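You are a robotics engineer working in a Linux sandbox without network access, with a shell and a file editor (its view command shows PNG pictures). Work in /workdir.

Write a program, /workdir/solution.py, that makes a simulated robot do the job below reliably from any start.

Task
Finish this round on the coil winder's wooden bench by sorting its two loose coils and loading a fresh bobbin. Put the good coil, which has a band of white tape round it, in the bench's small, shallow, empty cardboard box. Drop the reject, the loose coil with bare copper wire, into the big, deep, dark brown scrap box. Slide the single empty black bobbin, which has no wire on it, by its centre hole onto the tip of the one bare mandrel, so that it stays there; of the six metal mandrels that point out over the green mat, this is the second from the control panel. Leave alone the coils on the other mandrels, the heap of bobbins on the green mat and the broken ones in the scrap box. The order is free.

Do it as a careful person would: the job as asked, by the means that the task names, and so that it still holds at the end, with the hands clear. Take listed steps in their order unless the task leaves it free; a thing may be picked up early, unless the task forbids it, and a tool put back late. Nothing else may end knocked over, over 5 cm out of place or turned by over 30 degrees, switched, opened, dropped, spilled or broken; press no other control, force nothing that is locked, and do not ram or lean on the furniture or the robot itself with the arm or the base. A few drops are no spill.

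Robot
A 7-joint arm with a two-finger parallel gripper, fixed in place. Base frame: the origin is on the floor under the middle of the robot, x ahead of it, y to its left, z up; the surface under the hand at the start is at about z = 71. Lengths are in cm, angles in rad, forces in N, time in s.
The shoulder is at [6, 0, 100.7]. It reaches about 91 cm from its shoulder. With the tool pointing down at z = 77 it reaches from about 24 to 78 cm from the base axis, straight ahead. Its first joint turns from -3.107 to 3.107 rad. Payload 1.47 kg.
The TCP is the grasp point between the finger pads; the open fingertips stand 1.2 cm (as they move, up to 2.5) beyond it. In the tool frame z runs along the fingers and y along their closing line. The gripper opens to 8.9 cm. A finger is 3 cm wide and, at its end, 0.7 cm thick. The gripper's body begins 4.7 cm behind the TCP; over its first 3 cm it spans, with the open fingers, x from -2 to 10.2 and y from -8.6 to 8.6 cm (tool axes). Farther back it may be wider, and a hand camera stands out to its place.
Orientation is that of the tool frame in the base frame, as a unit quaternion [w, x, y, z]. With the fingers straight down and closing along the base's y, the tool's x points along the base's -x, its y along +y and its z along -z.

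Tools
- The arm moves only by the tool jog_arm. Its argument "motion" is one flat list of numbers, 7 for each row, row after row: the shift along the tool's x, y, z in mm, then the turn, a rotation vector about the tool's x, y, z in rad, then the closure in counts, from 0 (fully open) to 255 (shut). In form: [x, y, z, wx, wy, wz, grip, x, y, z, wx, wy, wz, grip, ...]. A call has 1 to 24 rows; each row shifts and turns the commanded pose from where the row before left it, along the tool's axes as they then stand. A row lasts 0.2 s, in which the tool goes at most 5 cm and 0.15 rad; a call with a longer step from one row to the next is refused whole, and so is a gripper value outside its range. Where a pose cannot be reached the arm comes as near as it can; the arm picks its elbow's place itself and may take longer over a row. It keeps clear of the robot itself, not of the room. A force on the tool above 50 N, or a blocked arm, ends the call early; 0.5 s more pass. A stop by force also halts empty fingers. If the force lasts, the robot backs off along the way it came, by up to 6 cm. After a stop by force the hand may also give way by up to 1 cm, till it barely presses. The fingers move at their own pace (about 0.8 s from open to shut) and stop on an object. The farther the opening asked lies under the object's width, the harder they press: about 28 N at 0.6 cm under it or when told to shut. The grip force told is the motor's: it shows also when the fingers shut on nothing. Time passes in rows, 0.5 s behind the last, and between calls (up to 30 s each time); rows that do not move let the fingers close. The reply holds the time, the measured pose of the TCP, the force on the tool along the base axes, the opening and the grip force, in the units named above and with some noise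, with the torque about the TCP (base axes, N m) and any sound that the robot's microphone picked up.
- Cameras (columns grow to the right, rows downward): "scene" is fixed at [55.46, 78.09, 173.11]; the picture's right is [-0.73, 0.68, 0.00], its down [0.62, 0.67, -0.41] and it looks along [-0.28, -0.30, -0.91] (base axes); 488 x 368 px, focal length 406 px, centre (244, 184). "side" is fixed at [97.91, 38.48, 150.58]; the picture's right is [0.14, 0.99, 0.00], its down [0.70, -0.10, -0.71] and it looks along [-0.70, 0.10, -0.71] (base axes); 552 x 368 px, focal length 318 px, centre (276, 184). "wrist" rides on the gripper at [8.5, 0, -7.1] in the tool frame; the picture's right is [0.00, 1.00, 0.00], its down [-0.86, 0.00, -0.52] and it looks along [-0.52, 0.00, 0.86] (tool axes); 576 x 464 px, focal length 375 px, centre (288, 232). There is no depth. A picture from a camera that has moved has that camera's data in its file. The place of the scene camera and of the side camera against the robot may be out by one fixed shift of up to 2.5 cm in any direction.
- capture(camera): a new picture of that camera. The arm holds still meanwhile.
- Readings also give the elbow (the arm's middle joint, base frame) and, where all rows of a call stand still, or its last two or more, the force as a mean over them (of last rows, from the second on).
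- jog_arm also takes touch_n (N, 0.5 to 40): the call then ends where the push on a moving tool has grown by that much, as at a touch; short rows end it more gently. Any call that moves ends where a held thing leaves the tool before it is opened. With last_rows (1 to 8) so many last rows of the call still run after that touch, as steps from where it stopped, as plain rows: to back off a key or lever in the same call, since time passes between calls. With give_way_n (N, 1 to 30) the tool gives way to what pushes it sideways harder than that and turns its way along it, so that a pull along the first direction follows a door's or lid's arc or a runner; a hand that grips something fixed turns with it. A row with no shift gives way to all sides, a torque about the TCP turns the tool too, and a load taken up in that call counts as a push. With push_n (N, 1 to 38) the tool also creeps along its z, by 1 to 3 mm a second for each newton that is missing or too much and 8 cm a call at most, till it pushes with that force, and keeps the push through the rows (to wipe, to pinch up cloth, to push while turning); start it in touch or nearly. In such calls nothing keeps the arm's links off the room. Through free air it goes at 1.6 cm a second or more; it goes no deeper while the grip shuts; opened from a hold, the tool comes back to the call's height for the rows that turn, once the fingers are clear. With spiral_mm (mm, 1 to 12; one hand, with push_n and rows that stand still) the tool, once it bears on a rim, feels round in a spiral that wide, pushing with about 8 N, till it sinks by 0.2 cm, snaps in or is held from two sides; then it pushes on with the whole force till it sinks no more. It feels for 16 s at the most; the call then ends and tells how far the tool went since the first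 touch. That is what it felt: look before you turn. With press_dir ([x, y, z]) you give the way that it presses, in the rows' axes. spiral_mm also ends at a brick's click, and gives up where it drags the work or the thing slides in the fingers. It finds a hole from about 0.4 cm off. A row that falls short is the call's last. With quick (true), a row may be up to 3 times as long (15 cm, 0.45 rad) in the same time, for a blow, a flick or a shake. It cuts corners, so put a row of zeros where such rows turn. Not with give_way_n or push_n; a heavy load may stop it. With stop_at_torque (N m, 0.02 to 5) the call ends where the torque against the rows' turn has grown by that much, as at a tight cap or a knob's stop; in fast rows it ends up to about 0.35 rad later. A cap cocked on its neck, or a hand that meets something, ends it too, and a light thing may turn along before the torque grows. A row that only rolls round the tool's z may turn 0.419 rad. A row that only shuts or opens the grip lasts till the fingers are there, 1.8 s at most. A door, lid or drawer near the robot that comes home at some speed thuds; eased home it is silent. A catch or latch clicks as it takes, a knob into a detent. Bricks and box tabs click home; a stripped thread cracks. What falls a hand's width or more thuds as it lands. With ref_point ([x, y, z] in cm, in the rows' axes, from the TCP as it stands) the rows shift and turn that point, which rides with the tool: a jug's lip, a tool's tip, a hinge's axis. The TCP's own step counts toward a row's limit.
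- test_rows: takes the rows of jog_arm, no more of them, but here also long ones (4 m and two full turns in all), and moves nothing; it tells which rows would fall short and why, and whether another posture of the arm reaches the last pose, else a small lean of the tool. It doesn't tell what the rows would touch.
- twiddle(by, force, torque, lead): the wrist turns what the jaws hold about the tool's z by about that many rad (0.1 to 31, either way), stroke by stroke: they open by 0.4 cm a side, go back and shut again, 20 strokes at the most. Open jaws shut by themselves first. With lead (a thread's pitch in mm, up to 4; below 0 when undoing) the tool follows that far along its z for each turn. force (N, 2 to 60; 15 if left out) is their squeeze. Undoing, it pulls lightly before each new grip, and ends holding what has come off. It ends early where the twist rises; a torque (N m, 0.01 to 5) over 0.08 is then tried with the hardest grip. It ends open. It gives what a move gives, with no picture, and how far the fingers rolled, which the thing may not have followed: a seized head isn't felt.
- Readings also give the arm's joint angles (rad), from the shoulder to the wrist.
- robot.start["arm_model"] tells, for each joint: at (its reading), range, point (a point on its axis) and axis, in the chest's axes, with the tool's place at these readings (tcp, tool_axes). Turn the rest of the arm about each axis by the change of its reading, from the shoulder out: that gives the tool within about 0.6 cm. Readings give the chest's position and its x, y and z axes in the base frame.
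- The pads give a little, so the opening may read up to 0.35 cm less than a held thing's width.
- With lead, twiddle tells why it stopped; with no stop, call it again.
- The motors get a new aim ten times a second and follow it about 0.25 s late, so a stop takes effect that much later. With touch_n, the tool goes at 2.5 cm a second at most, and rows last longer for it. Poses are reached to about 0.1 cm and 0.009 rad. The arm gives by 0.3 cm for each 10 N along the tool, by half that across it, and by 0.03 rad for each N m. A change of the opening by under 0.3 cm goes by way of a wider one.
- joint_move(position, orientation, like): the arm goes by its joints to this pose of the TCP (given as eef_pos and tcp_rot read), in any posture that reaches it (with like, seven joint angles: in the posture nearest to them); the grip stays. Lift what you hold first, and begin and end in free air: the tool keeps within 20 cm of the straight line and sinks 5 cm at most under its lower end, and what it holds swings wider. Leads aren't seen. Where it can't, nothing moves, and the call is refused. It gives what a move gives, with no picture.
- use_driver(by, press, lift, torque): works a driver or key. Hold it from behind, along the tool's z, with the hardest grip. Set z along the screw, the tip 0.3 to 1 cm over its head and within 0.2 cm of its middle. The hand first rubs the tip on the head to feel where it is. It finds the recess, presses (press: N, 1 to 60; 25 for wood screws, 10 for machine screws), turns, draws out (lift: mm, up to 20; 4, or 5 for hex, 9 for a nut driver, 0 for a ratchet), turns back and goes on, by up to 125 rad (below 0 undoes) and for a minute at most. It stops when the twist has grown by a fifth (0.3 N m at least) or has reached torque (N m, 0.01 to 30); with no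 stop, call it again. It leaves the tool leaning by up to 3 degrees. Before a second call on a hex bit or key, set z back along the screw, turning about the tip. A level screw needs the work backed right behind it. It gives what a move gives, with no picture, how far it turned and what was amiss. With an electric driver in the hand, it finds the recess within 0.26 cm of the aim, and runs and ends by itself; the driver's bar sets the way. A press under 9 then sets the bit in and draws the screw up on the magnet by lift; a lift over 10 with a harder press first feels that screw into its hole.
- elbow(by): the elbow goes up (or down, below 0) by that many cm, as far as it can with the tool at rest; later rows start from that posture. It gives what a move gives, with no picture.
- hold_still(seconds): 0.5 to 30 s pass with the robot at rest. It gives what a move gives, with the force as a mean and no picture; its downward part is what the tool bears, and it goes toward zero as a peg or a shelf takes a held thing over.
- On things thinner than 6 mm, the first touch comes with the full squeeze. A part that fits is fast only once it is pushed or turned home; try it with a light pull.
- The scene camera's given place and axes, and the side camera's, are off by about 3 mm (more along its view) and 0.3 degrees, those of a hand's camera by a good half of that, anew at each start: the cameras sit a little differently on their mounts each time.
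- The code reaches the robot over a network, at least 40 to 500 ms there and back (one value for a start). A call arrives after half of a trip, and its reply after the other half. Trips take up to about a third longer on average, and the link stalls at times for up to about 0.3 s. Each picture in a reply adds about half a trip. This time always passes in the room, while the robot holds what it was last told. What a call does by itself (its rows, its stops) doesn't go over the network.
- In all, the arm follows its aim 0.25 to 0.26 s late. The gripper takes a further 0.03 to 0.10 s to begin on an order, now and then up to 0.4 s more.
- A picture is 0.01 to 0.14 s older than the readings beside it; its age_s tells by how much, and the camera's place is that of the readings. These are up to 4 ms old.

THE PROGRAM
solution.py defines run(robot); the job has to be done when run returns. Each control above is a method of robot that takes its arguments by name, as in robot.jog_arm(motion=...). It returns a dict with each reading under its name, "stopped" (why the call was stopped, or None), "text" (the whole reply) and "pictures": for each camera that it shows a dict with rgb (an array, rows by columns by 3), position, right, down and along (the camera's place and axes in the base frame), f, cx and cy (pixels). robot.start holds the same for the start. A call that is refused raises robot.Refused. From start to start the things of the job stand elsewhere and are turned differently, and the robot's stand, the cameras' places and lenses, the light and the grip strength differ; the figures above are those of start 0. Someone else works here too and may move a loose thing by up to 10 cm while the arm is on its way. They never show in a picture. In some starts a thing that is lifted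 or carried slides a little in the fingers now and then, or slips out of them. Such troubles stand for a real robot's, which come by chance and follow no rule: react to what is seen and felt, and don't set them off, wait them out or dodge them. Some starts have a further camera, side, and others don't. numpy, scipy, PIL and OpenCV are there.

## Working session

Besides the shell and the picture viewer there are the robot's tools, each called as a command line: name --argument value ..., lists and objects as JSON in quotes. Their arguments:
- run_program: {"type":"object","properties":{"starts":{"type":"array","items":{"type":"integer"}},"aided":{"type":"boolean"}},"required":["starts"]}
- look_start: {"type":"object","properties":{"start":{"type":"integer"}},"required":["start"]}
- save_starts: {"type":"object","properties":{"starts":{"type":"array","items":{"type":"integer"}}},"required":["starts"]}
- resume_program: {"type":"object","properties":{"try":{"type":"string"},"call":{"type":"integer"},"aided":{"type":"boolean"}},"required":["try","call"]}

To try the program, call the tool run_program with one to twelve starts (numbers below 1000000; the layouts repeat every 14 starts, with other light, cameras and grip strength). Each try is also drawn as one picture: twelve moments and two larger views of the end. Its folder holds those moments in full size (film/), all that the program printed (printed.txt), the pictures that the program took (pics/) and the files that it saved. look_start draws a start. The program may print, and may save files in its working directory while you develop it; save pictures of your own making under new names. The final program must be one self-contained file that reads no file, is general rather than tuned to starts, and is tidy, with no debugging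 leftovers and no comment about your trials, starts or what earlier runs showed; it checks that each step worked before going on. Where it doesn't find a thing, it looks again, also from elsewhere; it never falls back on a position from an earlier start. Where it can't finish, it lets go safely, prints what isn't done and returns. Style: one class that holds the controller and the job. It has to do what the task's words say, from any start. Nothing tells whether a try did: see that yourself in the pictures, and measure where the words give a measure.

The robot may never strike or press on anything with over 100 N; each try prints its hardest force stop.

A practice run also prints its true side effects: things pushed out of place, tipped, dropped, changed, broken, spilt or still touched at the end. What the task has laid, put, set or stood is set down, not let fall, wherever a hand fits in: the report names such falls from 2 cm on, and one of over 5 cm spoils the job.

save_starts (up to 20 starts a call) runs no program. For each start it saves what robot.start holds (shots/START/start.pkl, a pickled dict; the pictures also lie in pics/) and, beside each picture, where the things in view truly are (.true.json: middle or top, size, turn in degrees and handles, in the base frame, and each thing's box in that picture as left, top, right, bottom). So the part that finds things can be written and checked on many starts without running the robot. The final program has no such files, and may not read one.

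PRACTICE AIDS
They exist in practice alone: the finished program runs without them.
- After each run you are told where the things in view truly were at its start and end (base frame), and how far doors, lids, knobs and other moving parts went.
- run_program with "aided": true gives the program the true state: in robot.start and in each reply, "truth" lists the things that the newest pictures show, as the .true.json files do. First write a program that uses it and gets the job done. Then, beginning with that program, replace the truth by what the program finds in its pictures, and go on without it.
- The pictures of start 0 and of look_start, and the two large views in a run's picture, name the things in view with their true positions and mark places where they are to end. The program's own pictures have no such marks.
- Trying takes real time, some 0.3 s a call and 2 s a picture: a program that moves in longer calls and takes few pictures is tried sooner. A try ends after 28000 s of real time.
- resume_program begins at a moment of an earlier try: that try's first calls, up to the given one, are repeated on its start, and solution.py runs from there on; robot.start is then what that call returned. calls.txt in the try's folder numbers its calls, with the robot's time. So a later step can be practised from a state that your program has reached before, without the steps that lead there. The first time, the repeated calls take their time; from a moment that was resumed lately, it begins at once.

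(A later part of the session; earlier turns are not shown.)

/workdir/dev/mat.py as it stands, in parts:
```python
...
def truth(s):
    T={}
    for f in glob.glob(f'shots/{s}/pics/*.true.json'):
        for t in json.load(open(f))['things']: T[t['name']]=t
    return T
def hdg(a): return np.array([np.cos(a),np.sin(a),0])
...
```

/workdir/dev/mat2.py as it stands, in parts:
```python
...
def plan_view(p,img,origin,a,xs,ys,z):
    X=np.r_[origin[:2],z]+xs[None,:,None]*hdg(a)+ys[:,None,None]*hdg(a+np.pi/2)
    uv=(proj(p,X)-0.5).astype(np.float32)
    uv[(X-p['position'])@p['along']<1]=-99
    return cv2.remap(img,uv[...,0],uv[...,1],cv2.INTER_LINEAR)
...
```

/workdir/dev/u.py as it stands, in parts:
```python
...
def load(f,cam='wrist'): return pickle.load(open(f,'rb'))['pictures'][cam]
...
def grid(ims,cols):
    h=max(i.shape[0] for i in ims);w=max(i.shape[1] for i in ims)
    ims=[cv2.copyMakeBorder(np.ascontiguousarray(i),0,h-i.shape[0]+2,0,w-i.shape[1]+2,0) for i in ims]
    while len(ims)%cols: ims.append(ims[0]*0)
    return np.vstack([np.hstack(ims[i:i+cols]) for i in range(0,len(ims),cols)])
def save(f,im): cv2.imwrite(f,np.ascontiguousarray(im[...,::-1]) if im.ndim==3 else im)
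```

```bash
cd /workdir; ls; ls dev runs; cat dev/base.py; cat dev/u.py
```

```text
dev
mont.py
pics
runs
shots
solution.py
start0
summ.py
dev:
base.py
e1.py
e2.py
e3.py
e4.py
e5.py
e6.py
kin.py
mat.py
mat2.py
tri.py
u.py

runs:
002_start0
003_start0
004_start0
005_start0
006_start0
007_start0
008_start0
009_start0
import numpy as np, cv2, pickle, os, time
from scipy.spatial.transform import Rotation as Rot
np.set_printoptions(precision=2, suppress=True, linewidth=200)
UP=np.array([0,0,1.])
def unit(v):
    v=np.asarray(v,float); return v/np.linalg.norm(v)
def q2R(q): return Rot.from_quat([q[1],q[2],q[3],q[0]]).as_matrix()
def R2q(R):
    x,y,z,w=Rot.from_matrix(R).as_quat(); return [w,x,y,z]
def frame(z,x):
    z=unit(z); x=np.asarray(x,float); x=unit(x-z*(x@z)); return np.stack([x,np.cross(z,x),z],1)
def hdg(a): return np.array([np.cos(a),np.sin(a),0])
def tilt_frame(heading,tilt):
    h=hdg(heading); return frame(h*np.sin(tilt)-UP*np.cos(tilt), -h*np.cos(tilt)-UP*np.sin(tilt))
def fwd_frame(heading,tilt):
    h=hdg(heading); return frame(h*np.sin(tilt)-UP*np.cos(tilt), h*np.cos(tilt)+UP*np.sin(tilt))
CAM=np.array([8.5,0,-7.1]); CAMZ=unit([-0.5174,0,0.8557])
class X:
    def __init__(s,robot):
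        s.r=robot; s.grip=0; s.upd(robot.start); s.truth={}; s.n=0
        s.tr(robot.start)
    def tr(s,o):
        for t in o.get('truth',[]) or []:
            s.truth[t['name']]=t
    def upd(s,o):
        s.o=o; s.p=np.array(o['eef_pos']); s.R=q2R(o['tcp_rot'])
    def rows(s,p,R,step=4.0,ang=0.13):
        rv=Rot.from_matrix(s.R.T@R).as_rotvec(); d=np.asarray(p)-s.p
        n=max(1,int(np.ceil(max(np.linalg.norm(d)/step,np.linalg.norm(rv)/ang))))
        out=[];Rc=s.R
        for i in range(n):
            out.append(list(Rc.T@d/n*10)+list(rv/n)+[s.grip]); Rc=Rc@Rot.from_rotvec(rv/n).as_matrix()
        return out
    def jog(s,rows,**k):
        for i in range(0,len(rows),24):
            o=s.r.jog_arm(motion=[float(v) for r in rows[i:i+24] for v in r],**k); s.upd(o)
            if o['stopped']: print('STOP',o['stopped']); break
        return o
    def go(s,p,R=None,**k):
        R=s.R if R is None else R
        o=s.jog(s.rows(p,R),**k)
        print('go',np.array(p),'->',s.p,'ang err %.3f'%Rot.from_matrix(s.R.T@R).magnitude(),'q',np.array(o['joint angles']),'t',o['clock'],list(o.get('pictures',{})))
        return o
    def cap(s,name,cam='wrist'):
        o=s.r.capture(camera=cam); s.tr(o); o['p']=s.p; o['R']=s.R
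        pickle.dump(o,open(f'{name}.pkl','wb'))
        cv2.imwrite(f'{name}.png',o['pictures'][cam]['rgb'][...,::-1])
        return o
    def look(s,target,R,dist):
        s.go(np.asarray(target)-R@CAMZ*dist-R@CAM,R)
class Y(X):
    def __init__(s,robot):
        super().__init__(robot); s.cp,s.cR=s.p.copy(),s.R.copy()
    def mv(s,p,R=None,extra=0,step=4.0,ang=0.13,**k):
        R=s.cR if R is None else R
        s.p,s.R=s.cp,s.cR
        rows=s.rows(p,R,step,ang)+[[0]*6+[s.grip]]*extra
        o=s.jog(rows,**k); s.cp,s.cR=np.array(p,float),R
        if not getattr(s,'quiet',0): print('mv',s.cp,'err',s.p-s.cp,'%.3f'%Rot.from_matrix(s.R@s.cR.T).magnitude(),'t',o['clock'],'gap',o['finger_gap'],o['grip_force'],o['wrist_force'],np.array(o['joint angles']))
        if o['stopped']: s.cp=s.p.copy()
        return o
import pickle,cv2,numpy as np
np.set_printoptions(precision=2, suppress=True, linewidth=200)
def load(f,cam='wrist'): return pickle.load(open(f,'rb'))['pictures'][cam]
def proj(p,X):
    d=np.asarray(X,float)-p['position']; z=d@p['along']
    return np.stack([p['cx']+p['f']*(d@p['right'])/z,p['cy']+p['f']*(d@p['down'])/z],-1)
def ray(p,uv):
    uv=np.asarray(uv,float)
    return p['along']+((uv[...,0:1]-p['cx'])*p['right']+(uv[...,1:2]-p['cy'])*p['down'])/p['f']
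def rect(p,o,ex,ey,w,h,res):
    xs=np.arange(-w/2,w/2+1e-6,res); ys=np.arange(-h/2,h/2+1e-6,res)
    X=np.asarray(o,float)+xs[None,:,None]*np.asarray(ex,float)+ys[:,None,None]*np.asarray(ey,float)
    uv=(proj(p,X)-0.5).astype(np.float32)
    return cv2.remap(p['rgb'],uv[...,0],uv[...,1],cv2.INTER_CUBIC)
def gam(im,g=0.7): return (255*(im/255.)**g).astype(np.uint8)
def grid(ims,cols):
    h=max(i.shape[0] for i in ims);w=max(i.shape[1] for i in ims)
    ims=[cv2.copyMakeBorder(np.ascontiguousarray(i),0,h-i.shape[0]+2,0,w-i.shape[1]+2,0) for i in ims]
    while len(ims)%cols: ims.append(ims[0]*0)
    return np.vstack([np.hstack(ims[i:i+cols]) for i in range(0,len(ims),cols)])
def save(f,im): cv2.imwrite(f,np.ascontiguousarray(im[...,::-1]) if im.ndim==3 else im)
```

```bash
cd /workdir; cat dev/mat2.py; cat dev/mat.py; cat dev/kin.py; cat summ.py; cat mont.py
```

```text
import sys; sys.path.insert(0,'dev')
from mat import *
def plan_view(p,img,origin,a,xs,ys,z):
    X=np.r_[origin[:2],z]+xs[None,:,None]*hdg(a)+ys[:,None,None]*hdg(a+np.pi/2)
    uv=(proj(p,X)-0.5).astype(np.float32)
    uv[(X-p['position'])@p['along']<1]=-99
    return cv2.remap(img,uv[...,0],uv[...,1],cv2.INTER_LINEAR)
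def find_mat(p):
    rgb=p['rgb'].astype(np.float32); r,g,b=rgb[...,0],rgb[...,1],rgb[...,2]
    teal=((g>1.25*r+6)&(b>0.55*g)&(b<1.15*g)).astype(np.float32)
    k=max(3,int(1.8*p['f']/(p['position'][2]-80)))|1
    solid=cv2.morphologyEx(teal,cv2.MORPH_CLOSE,np.ones((k,k),np.uint8))
    strips=(solid-teal)*(g>np.median(g[teal>0]))
    img=np.dstack([solid,strips,1-solid])
    v,u=np.nonzero(teal); mid=np.median(on_plane(p,np.stack([u,v],1),80),0)
    ax=np.arange(-60,60,0.5); best=(-1,)
    for a in np.radians(np.arange(0,360,2)):
        S=cv2.integral(plan_view(p,img,mid,a,ax,ax,80))
        n=len(ax)-70
        def mean(c,x0,x1,y0,y1):
            x0,x1,y0,y1=[int(2*t)+8 for t in (x0,x1,y0,y1)]
            return (S[y1:y1+n,x1:x1+n,c]-S[y0:y0+n,x1:x1+n,c]-S[y1:y1+n,x0:x0+n,c]+S[y0:y0+n,x0:x0+n,c])/((x1-x0)*(y1-y0))
        sc=(mean(0,0,28,0,2)-mean(0,0,28,-2,0)+mean(0,0,2,0,8)-mean(0,-2,0,0,8)+mean(1,3,27,0.5,8))
        i,j=np.unravel_index(sc.argmax(),sc.shape)
        if sc[i,j]>best[0]: best=(sc[i,j],a,mid+hdg(a)*(ax[j+8]-.25)+hdg(a+np.pi/2)*(ax[i+8]-.25))
    return best
if __name__=='__main__':
  for s in range(14):
    d=pickle.load(open(f'shots/{s}/start.pkl','rb')); m=truth(s)['second side A mandrel']; a=np.radians(m['yaw'])
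    c=np.array(m['top'])-hdg(a+np.pi/2)*9.7-hdg(a)*12.77
    out=[]
    for cam in ('scene','side'):
        t=time.time(); sc,h,o=find_mat(d['pictures'][cam]); out.append(f'{cam} {(o-c)[:2]} {(np.degrees(h-a)+180)%360-180:.1f} {sc:.2f}')
    print(s,*out,'%.2f'%(time.time()-t))
import sys; sys.path.insert(0,'dev')
from u import *
import json,glob,time
def truth(s):
    T={}
    for f in glob.glob(f'shots/{s}/pics/*.true.json'):
        for t in json.load(open(f))['things']: T[t['name']]=t
    return T
def hdg(a): return np.array([np.cos(a),np.sin(a),0])
def on_plane(p,uv,z):
    d=ray(p,uv); return p['position']+d*((z-p['position'][2])/d[...,2])[...,None]
def find_mat(p):
    rgb=cv2.GaussianBlur(p['rgb'].astype(np.float32),(0,0),0.7)
    r,g,b=rgb[...,0],rgb[...,1],rgb[...,2]
    teal=((g>1.35*r+6)&(b>0.55*g)&(b<1.15*g)).astype(np.uint8)
    k=max(3,int(1.6*p['f']/(p['position'][2]-80)))|1
    solid=cv2.morphologyEx(teal,cv2.MORPH_CLOSE,np.ones((k,k),np.uint8))
    solid=cv2.morphologyEx(solid,cv2.MORPH_OPEN,np.ones((3,3),np.uint8))
    n,lab,st,_=cv2.connectedComponentsWithStats(solid)
    big=1+np.argmax(st[1:,4]); solid=(lab==big).astype(np.uint8)
    v,u=np.nonzero(solid-cv2.erode(solid,np.ones((3,3),np.uint8)))
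    pts=on_plane(p,np.stack([u,v],1)+.5,80)[:,:2]
    mid=pts.mean(0); best=None
    for a in np.arctan2(mid[1],mid[0]-6)+np.radians(np.arange(-75,75,0.25)):
        y=pts@hdg(a)[:2]; x=pts@hdg(a-np.pi/2)[:2]
        y0=np.percentile(y,1); x0=np.percentile(x,0.5)
        front=y<y0+0.7; left=x<x0+0.7
        nf=len(np.unique(np.round(x[front]))); nl=len(np.unique(np.round(y[left])))
        sc=front.sum()+0.5*left.sum()
        if best is None or sc>best[0]: best=(sc,a,np.median(x[left]),np.median(y[front]),nf,nl)
    sc,a,x0,y0,nf,nl=best
    return hdg(a)*y0+hdg(a-np.pi/2)*x0,a,nf,nl
if __name__=='__main__':
  for s in range(14):
    d=pickle.load(open(f'shots/{s}/start.pkl','rb')); m=truth(s)['second side A mandrel']; a=np.radians(m['yaw']+90)
    c=np.array(m['top'])-hdg(a)*9.7-hdg(a-np.pi/2)*12.77
    out=[]
    for cam in ('scene','side'):
        o,h,nf,nl=find_mat(d['pictures'][cam]); out.append(f'{cam} {(o-c)[:2]} {np.degrees(h-a):.1f} {nf} {nl}')
    print(s,*out)
import sys; sys.path.insert(0,'dev')
from base import *
from scipy.optimize import least_squares
class Arm:
    def __init__(s,start):
        m=start['arm_model']; c=np.array(start['chest position'])
        s.at=np.array(m['at']); s.rng=np.array(m['range']); s.pt=np.array(m['point'])+c; s.ax=np.array([unit(a) for a in m['axis']])
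        s.tcp=np.array(m['tcp'])+c; s.R0=np.array(m['tool_axes']).T
    def fk(s,q):
        R=np.eye(3); t=np.zeros(3); P=[];A=[]
        for i in range(7):
            P.append(R@s.pt[i]+t); A.append(R@s.ax[i])
            Ri=Rot.from_rotvec(s.ax[i]*(q[i]-s.at[i])).as_matrix()
            t=t+R@(s.pt[i]-Ri@s.pt[i]); R=R@Ri
        return R@s.tcp+t,R@s.R0,np.array(P),np.array(A)
    def ik(s,p,R,q0,w=0.3):
        def f(q):
            pp,RR,_,_=s.fk(q); return np.r_[pp-p,30*Rot.from_matrix(RR@R.T).as_rotvec(),w*(q-q0)]
        r=least_squares(f,np.clip(q0,s.rng[:,0]+.11,s.rng[:,1]-.11),bounds=(s.rng[:,0]+.1,s.rng[:,1]-.1)); return r.x,np.linalg.norm(r.fun[:6])
if __name__=='__main__':
    import json
    for st,m,yaw in ((0,[37.6,79.8],0),(4,[32.6,79.8],0),(13,[32.6,74.8],0),(2,[69.8,-37.6],-90),(8,[69.8,-32.6],-90),(10,[58.2,54.6],-45)):
        d=pickle.load(open(f'shots/{st}/start.pkl','rb')); a=Arm(d)
        H=np.radians(yaw+90); az=np.arctan2(m[1],m[0]-6)
        for back in (2.3,14):
          p=np.r_[m,93.7]-hdg(H)*back; R=fwd_frame(H,np.pi/2)
          for q0 in ([az,.8,0,1.4,2.4,.8,-2.5],[az,.8,0,1.4,-2.4,.8,2.5],[az,.8,0,1.4,0,-.8,0]):
            q,e=a.ik(p,R,np.array(q0)); P=a.fk(q)[2]
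            print(st,back,q,'%.2f'%e,'elbow',P[3],'wrist',P[5])
import pickle,json,sys,glob
for s in sys.argv[1:]:
    d=pickle.load(open(f'shots/{s}/start.pkl','rb'))
    print('==',s,d['eef_pos'],d['tcp_rot'],d['chest position'],d['joint angles'],{c:(p['position'].tolist(),p['f']) for c,p in d['pictures'].items()})
    T={}
    for f in glob.glob(f'shots/{s}/pics/*.true.json'):
        for t in json.load(open(f))['things']: T[t['name']]=t
    for n in sorted(T):
        t=T[n]; print('   ',n,t.get('centre',t.get('top')),t.get('size'),t.get('yaw'),t.get('tilt'),t.get('foot_top_z'))
import sys,cv2,numpy as np
# mont.py out cols scale files...
out,cols,sc=sys.argv[1],int(sys.argv[2]),float(sys.argv[3])
ims=[]
for f in sys.argv[4:]:
    im=cv2.imread(f); im=cv2.resize(im,None,fx=sc,fy=sc,interpolation=cv2.INTER_CUBIC if sc>1 else cv2.INTER_AREA)
    cv2.putText(im,'/'.join(f.split('/')[-3:])[-40:],(4,14),0,0.45,(0,255,255),1); ims.append(im)
h=max(i.shape[0] for i in ims);w=max(i.shape[1] for i in ims)
ims=[cv2.copyMakeBorder(i,0,h-i.shape[0],0,w-i.shape[1],0) for i in ims]
while len(ims)%cols: ims.append(ims[0]*0)
cv2.imwrite(out,np.vstack([np.hstack(ims[i:i+cols]) for i in range(0,len(ims),cols)]))
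```

View /workdir/start0/pics/000_scene.png

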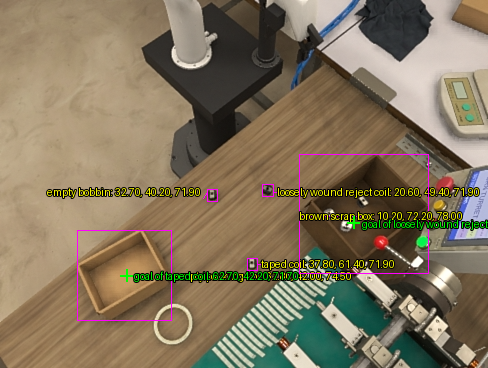

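```bash
cd /workdir; ls shots/0/pics; python3 mont.py pics/all_scene.png 4 1 $(for s in 0 1 2 3 4 5 6 7 8 9 10 11 12 13; do ls shots/$s/pics/*scene.png; done); python3 summ.py 0 1 2 | cut -c1-260
```

```text
000_scene.json
000_scene.png
000_scene.true.json
000_side.json
000_side.png
000_side.true.json
000_wrist.json
000_wrist.png
000_wrist.true.json
== 0 [5.8, 37.58, 107.48] [0.0, 0.0, 1.0, 0.0] [-0.02, -0.02, 100.7] [1.571, -0.349, 0.005, 2.08, 0.002, 1.408, -1.566] {'scene': ([55.46, 78.09, 173.11], 406.4), 'wrist': ([-2.65, 37.54, 114.58], 375.1), 'side': ([97.91, 38.48, 150.58], 318.4)}
    brown scrap box [10.2, 72.2, 78.0] [21.1, 26.6, 14.0] -97.0 0 [71.0, 85.0]
    empty bobbin [32.7, 40.2, 71.9] [2.6, 2.4, 1.9] 53.0 0 [71.0, 72.9]
    empty packing box [62.8, 42.0, 74.5] [19.3, 16.2, 7.0] 169.0 0 [71.0, 78.0]
    loosely wound reject coil [20.6, 49.4, 71.9] [2.6, 2.4, 1.9] 113.0 0 [71.0, 72.9]
    second side A mandrel [37.6, 79.8, 94.1] [0.8, 1.9] 0.0 None None
    taped coil [37.8, 61.4, 71.9] [2.6, 2.4, 1.9] -130.0 0 [71.0, 72.9]
== 1 [14.86, 44.94, 107.9] [0.0, 0.0, 1.0, 0.0] [0.0, 0.02, 100.7] [1.367, -0.072, 0.009, 1.799, 0.0, 1.414, -1.766] {'scene': ([34.64, 74.77, 177.3], 391.1), 'wrist': ([6.29, 44.96, 115.03], 375.1), 'side': ([90.87, 90.08, 138.06], 380.4)}
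    broken bobbin [10.1, 58.8, 72.3] [2.6, 2.4, 1.9] 66.0 0 [71.4, 73.3]
    brown scrap box [3.8, 57.6, 78.0] [21.1, 26.6, 14.0] 70.0 0 [71.0, 85.0]
    emergency stop knob [-0.5, 76.0, 94.6] None None None None
    empty bobbin [34.8, 27.7, 71.9] [2.6, 2.4, 1.9] -7.0 0 [71.0, 72.9]
    empty packing box [60.3, 36.4, 74.5] [19.3, 16.2, 7.0] -128.0 0 [71.0, 78.0]
    green start button [12.5, 80.4, 93.1] None None None None
    loosely wound reject coil [30.2, 43.3, 71.9] [2.6, 2.4, 1.9] 140.0 0 [71.0, 72.9]
    red stop button [7.9, 79.1, 93.3] None None None None
    second side A mandrel [37.6, 74.8, 94.1] [0.8, 1.9] 0.0 None None
    tape strip [30.1, 65.9, 80.0] [0.8, 1.2, 0.0] 4.0 0 [80.0, 80.0]
    tape strip length [28.6, 66.9, 80.0] None None None None
    taped coil [41.1, 49.0, 71.9] [2.6, 2.4, 1.9] -30.0 0 [71.0, 72.9]
    turret clamp lever [18.0, 77.2, 91.4] None None None None
    wound coil [27.6, 74.8, 93.7] [2.6, 2.4, 1.9] 0.0 90 [92.5, 94.9]
    yellow reset button [3.7, 78.0, 93.5] None None None None
== 2 [11.23, -36.11, 115.31] [0.0, 0.0, 1.0, 0.0] [0.01, -0.0, 100.71] [-1.419, -0.34, -0.007, 1.847, -0.002, 1.635, 1.717] {'scene': ([17.9, -40.73, 183.68], 411.9), 'wrist': ([2.64, -36.09, 122.42], 375.1), 'side': ([91.07, -16.15, 168.78], 381.9)}
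    brown scrap box [60.2, -8.1, 78.0] [21.1, 26.6, 14.0] -177.0 0 [71.0, 85.0]
    empty bobbin [41.9, -32.0, 71.9] [2.6, 2.4, 1.9] 168.0 0 [71.0, 72.9]
    empty packing box [39.6, -70.9, 74.5] [19.3, 16.2, 7.0] 130.0 0 [71.0, 78.0]
    loosely wound reject coil [44.4, -21.3, 71.9] [2.6, 2.4, 1.9] 133.0 0 [71.0, 72.9]
    second side A mandrel [69.8, -37.6, 94.1] [0.8, 1.9] -90.0 None None
    taped coil [51.0, -42.1, 71.9] [2.6, 2.4, 1.9] 136.0 0 [71.0, 72.9]
```

View /workdir/pics/all_scene.png

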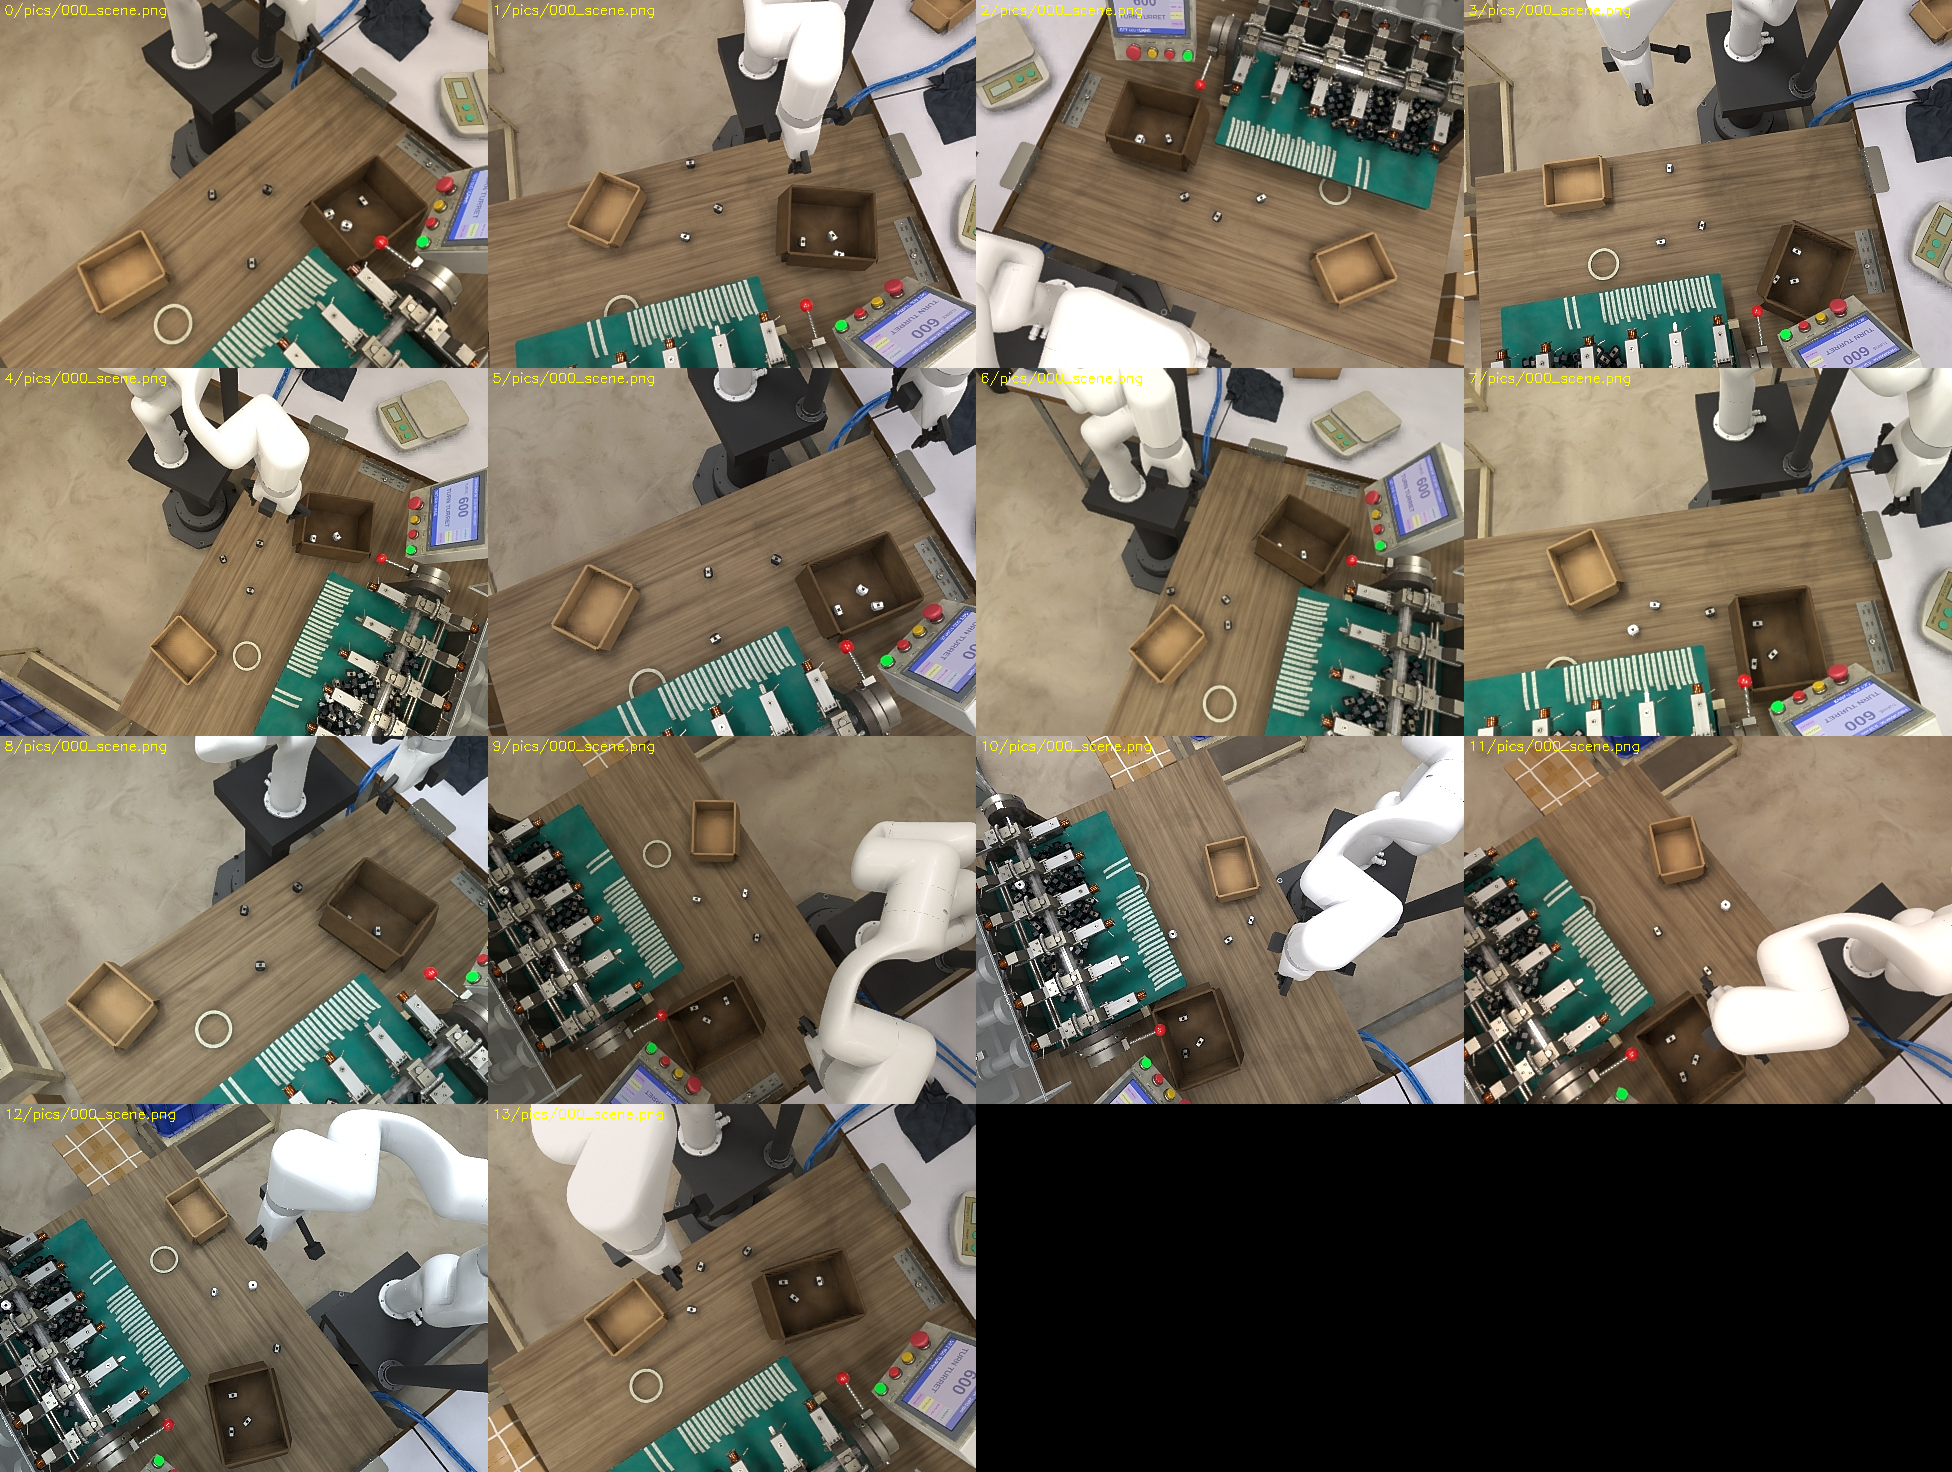

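```bash
cd /workdir; cat > /tmp/a.py <<'E'
import sys; sys.path.insert(0,'dev')
from mat2 import *
ims=[]
for s in (2,6,11,0):
    d=pickle.load(open(f'shots/{s}/start.pkl','rb')); p=d['pictures']['scene']
    m=truth(s)['second side A mandrel']; a=np.radians(m['yaw'])
    c=np.array(m['top'])-hdg(a+np.pi/2)*9.7-hdg(a)*12.77
    xs=np.arange(-15,70,0.2); ys=np.arange(25,-10,-0.2)
    rgb=p['rgb'].astype(np.float32); r,g,b=rgb[...,0],rgb[...,1],rgb[...,2]
    teal=((g>1.25*r+6)&(b>0.55*g)&(b<1.15*g)).astype(np.float32)
    k=max(3,int(1.8*p['f']/(p['position'][2]-80)))|1
    solid=cv2.morphologyEx(teal,cv2.MORPH_CLOSE,np.ones((k,k),np.uint8))
    ims+= [plan_view(p,p['rgb'],c,a,xs,ys,80), plan_view(p,(np.dstack([teal,solid,solid])*255).astype(np.uint8),c,a,xs,ys,80)]
    gr=np.clip((g-r)/(g+r+10)*400+128,0,255).astype(np.uint8)
    ims+=[plan_view(p,np.dstack([gr]*3),c,a,xs,ys,80)]
save('pics/a.png',grid(ims,3))
E
python3 /tmp/a.py
```

```text
(no output)
```

View /workdir/pics/a.png

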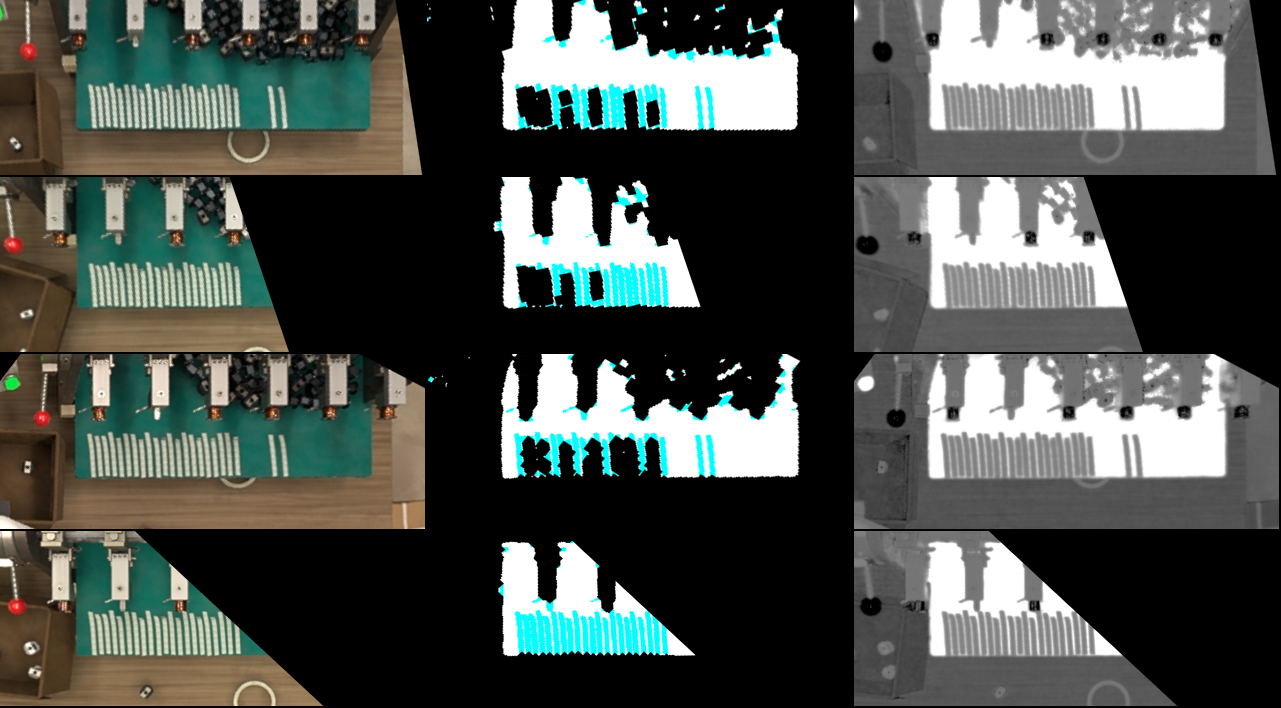

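```bash
cd /workdir; cat > /tmp/a.py <<'E'
import sys; sys.path.insert(0,'dev')
from mat2 import *
for s in range(14):
    d=pickle.load(open(f'shots/{s}/start.pkl','rb')); T=truth(s)
    m=T['second side A mandrel']; a=np.radians(m['yaw'])
    c=np.array(m['top'])-hdg(a+np.pi/2)*9.7-hdg(a)*12.77
    def b(p): v=np.array(p)-c; return '(%5.1f,%5.1f)'%(v@hdg(a),v@hdg(a+np.pi/2))
    print('%2d yaw %3d sh'%(s,m['yaw']),b([6,0,0]),'tcp',b(d['eef_pos']),'%.0f'%d['eef_pos'][2],*[n[:5]+b(T[n]['centre'])+('%4d'%((T[n]['yaw']-m['yaw']+90)%180-90) if 'box' in n else '') for n in ('brown scrap box','empty packing box','empty bobbin','loosely wound reject coil','taped coil')], d['tcp_rot'], d['joint angles'][6])
print(d.keys()); print(d['arm_model'])
E
python3 /tmp/a.py
```

```text
 0 yaw   0 sh (-18.8,-70.1) tcp (-19.0,-32.5) 107 brown(-14.6,  2.1)  83 empty( 38.0,-28.1) -11 empty(  7.9,-29.9) loose( -4.2,-20.7) taped( 13.0, -8.7) [0.0, 0.0, 1.0, 0.0] -1.566
 1 yaw   0 sh (-18.8,-65.1) tcp (-10.0,-20.2) 108 brown(-21.0, -7.5)  70 empty( 35.5,-28.7)  52 empty( 10.0,-37.4) loose(  5.4,-21.8) taped( 16.3,-16.1) [0.0, 0.0, 1.0, 0.0] -1.766
 2 yaw -90 sh (-24.8,-54.1) tcp ( 11.3,-48.9) 115 brown(-16.7,  0.1) -87 empty( 46.1,-20.5)  40 empty(  7.2,-18.2) loose( -3.5,-15.7) taped( 17.3, -9.1) [0.0, 0.0, 1.0, 0.0] 1.717
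 3 yaw   0 sh (-18.8,-70.1) tcp ( 11.0,-43.9) 110 brown(-23.0,  3.9) -32 empty( 38.5,-32.2)  -1 empty( 10.6,-33.3) loose(  3.3,-14.3) taped( 16.1,-11.3) [0.0, 0.0, 1.0, 0.0] -2.419
 4 yaw   0 sh (-13.8,-70.1) tcp (  0.7,-23.8) 108 brown(-14.1, -5.0)  18 empty( 44.3,-30.1)  75 empty( 12.1,-33.9) loose(  1.0,-25.2) taped( 17.4,-20.4) [0.0, 0.0, 1.0, 0.0] -1.876
 5 yaw   0 sh (-18.8,-70.1) tcp (-32.7,-23.1) 111 brown(-20.0, -1.4)  87 empty( 41.1,-24.4)  40 empty( 11.7,-21.5) loose( -6.1,-17.2) taped( 17.0, -5.1) [0.0, 0.0, 1.0, 0.001] -1.283
 6 yaw   0 sh (-18.8,-65.1) tcp ( -2.7,-36.8) 108 brown(-15.0, -2.8) -17 empty( 26.6,-31.1) -24 empty( 11.4,-37.1) loose(  8.6,-19.9) taped( 15.8,-16.9) [0.0, 0.0, 1.0, 0.0] -2.093
 7 yaw   0 sh (-18.8,-65.1) tcp (-36.3,-19.6) 112 brown(-17.6,  1.6)  -1 empty( 28.8,-25.1) -72 empty( 11.5,-13.0) loose( -2.7, -9.0) taped( 17.8, -7.3) [0.0, 0.0, 1.0, 0.0] -1.204
 8 yaw -90 sh (-19.8,-54.1) tcp (-19.2,-20.9) 111 brown(-13.6, -9.2)  14 empty( 53.3,-31.3) -75 empty( 11.4,-33.2) loose( -5.0,-29.9) taped( 17.6,-17.9) [0.0, 0.0, 1.0, 0.0] -2.447
 9 yaw -90 sh (-24.8,-54.1) tcp (-28.2,-18.9) 111 brown(-17.8,  0.9)  -5 empty( 32.2,-31.0) -34 empty( 10.2,-28.3) loose( -3.7,-23.7) taped( 17.0,-14.2) [0.0, 0.0, 1.0, 0.0] -2.484
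10 yaw -45 sh ( 14.5,-65.8) tcp ( -3.8,-24.7) 108 brown(-13.9,  3.3)  84 empty( 27.1,-27.8) -12 empty(  9.8,-26.2) loose(  7.3,-16.8) taped( 16.7, -2.0) [0.0, 0.0, 1.0, 0.0] -1.941
11 yaw -90 sh (-24.8,-54.1) tcp (-13.8,-11.8) 108 brown(-15.0, -0.1)  88 empty( 33.8,-31.1) -24 empty( 11.4,-32.5) loose( -0.8,-16.2) taped( 17.3,-11.7) [0.0, 0.0, 1.0, 0.0] 2.794
12 yaw   0 sh (-18.8,-65.1) tcp ( 11.2,-36.0) 114 brown(-17.7, -6.9)  67 empty( 43.3,-31.4)   0 empty( 12.4,-31.2) loose( -8.2,-25.2) taped( 17.9,-19.9) [0.0, 0.0, 1.0, 0.0] -2.37
13 yaw   0 sh (-13.8,-65.1) tcp ( 11.7,-31.2) 116 brown(-13.4, -9.5)  75 empty( 30.8,-31.1)   7 empty(  6.4,-32.8) loose( -7.2,-29.5) taped( 15.0,-23.8) [0.0, 0.0, 1.0, 0.0] -2.218
dict_keys(['stopped', 'text', 'clock', 'eef_pos', 'tcp_rot', 'wrist_force', 'ft_torque', 'finger_gap', 'grip_force', 'joint angles', 'elbow', 'chest position', 'chest axes', 'pictures', 'arm_model'])
{'at': [0.90164, -0.13875, 0.02164, 1.64462, 0.00297, 1.63572, -2.21831], 'range': [[-3.05433, 3.05433], [-2.02458, 2.05949], [-3.05433, 3.05433], [-0.05236, 3.15905], [-3.05433, 3.05433], [-1.65806, 3.10669], [-3.05433, 3.05433]], 'point': [[6.0, 0.0, 0.0], [6.0, 0.0, 0.0], [3.49, -3.18, 29.02], [6.62, 0.97, 29.74], [26.92, 27.84, 39.7], [26.92, 27.84, 39.7], [31.5, 33.9, 30.0]], 'axis': [[0.0, 0.0, 1.0], [-0.7844, 0.6203, 0.0], [-0.0858, -0.1085, 0.9904], [-0.7975, 0.6034, -0.003], [0.6019, 0.7959, 0.0649], [-0.7976, 0.6032, 0.0], [0.0, 0.0001, -1.0]], 'slides': [False, False, False, False, False, False, False], 'tcp': [31.5, 33.9, 15.02], 'tool_axes': [[-1.0, 0.0, 0.0], [0.0, 1.0, 0.0001], [0.0, 0.0001, -1.0]]}
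```

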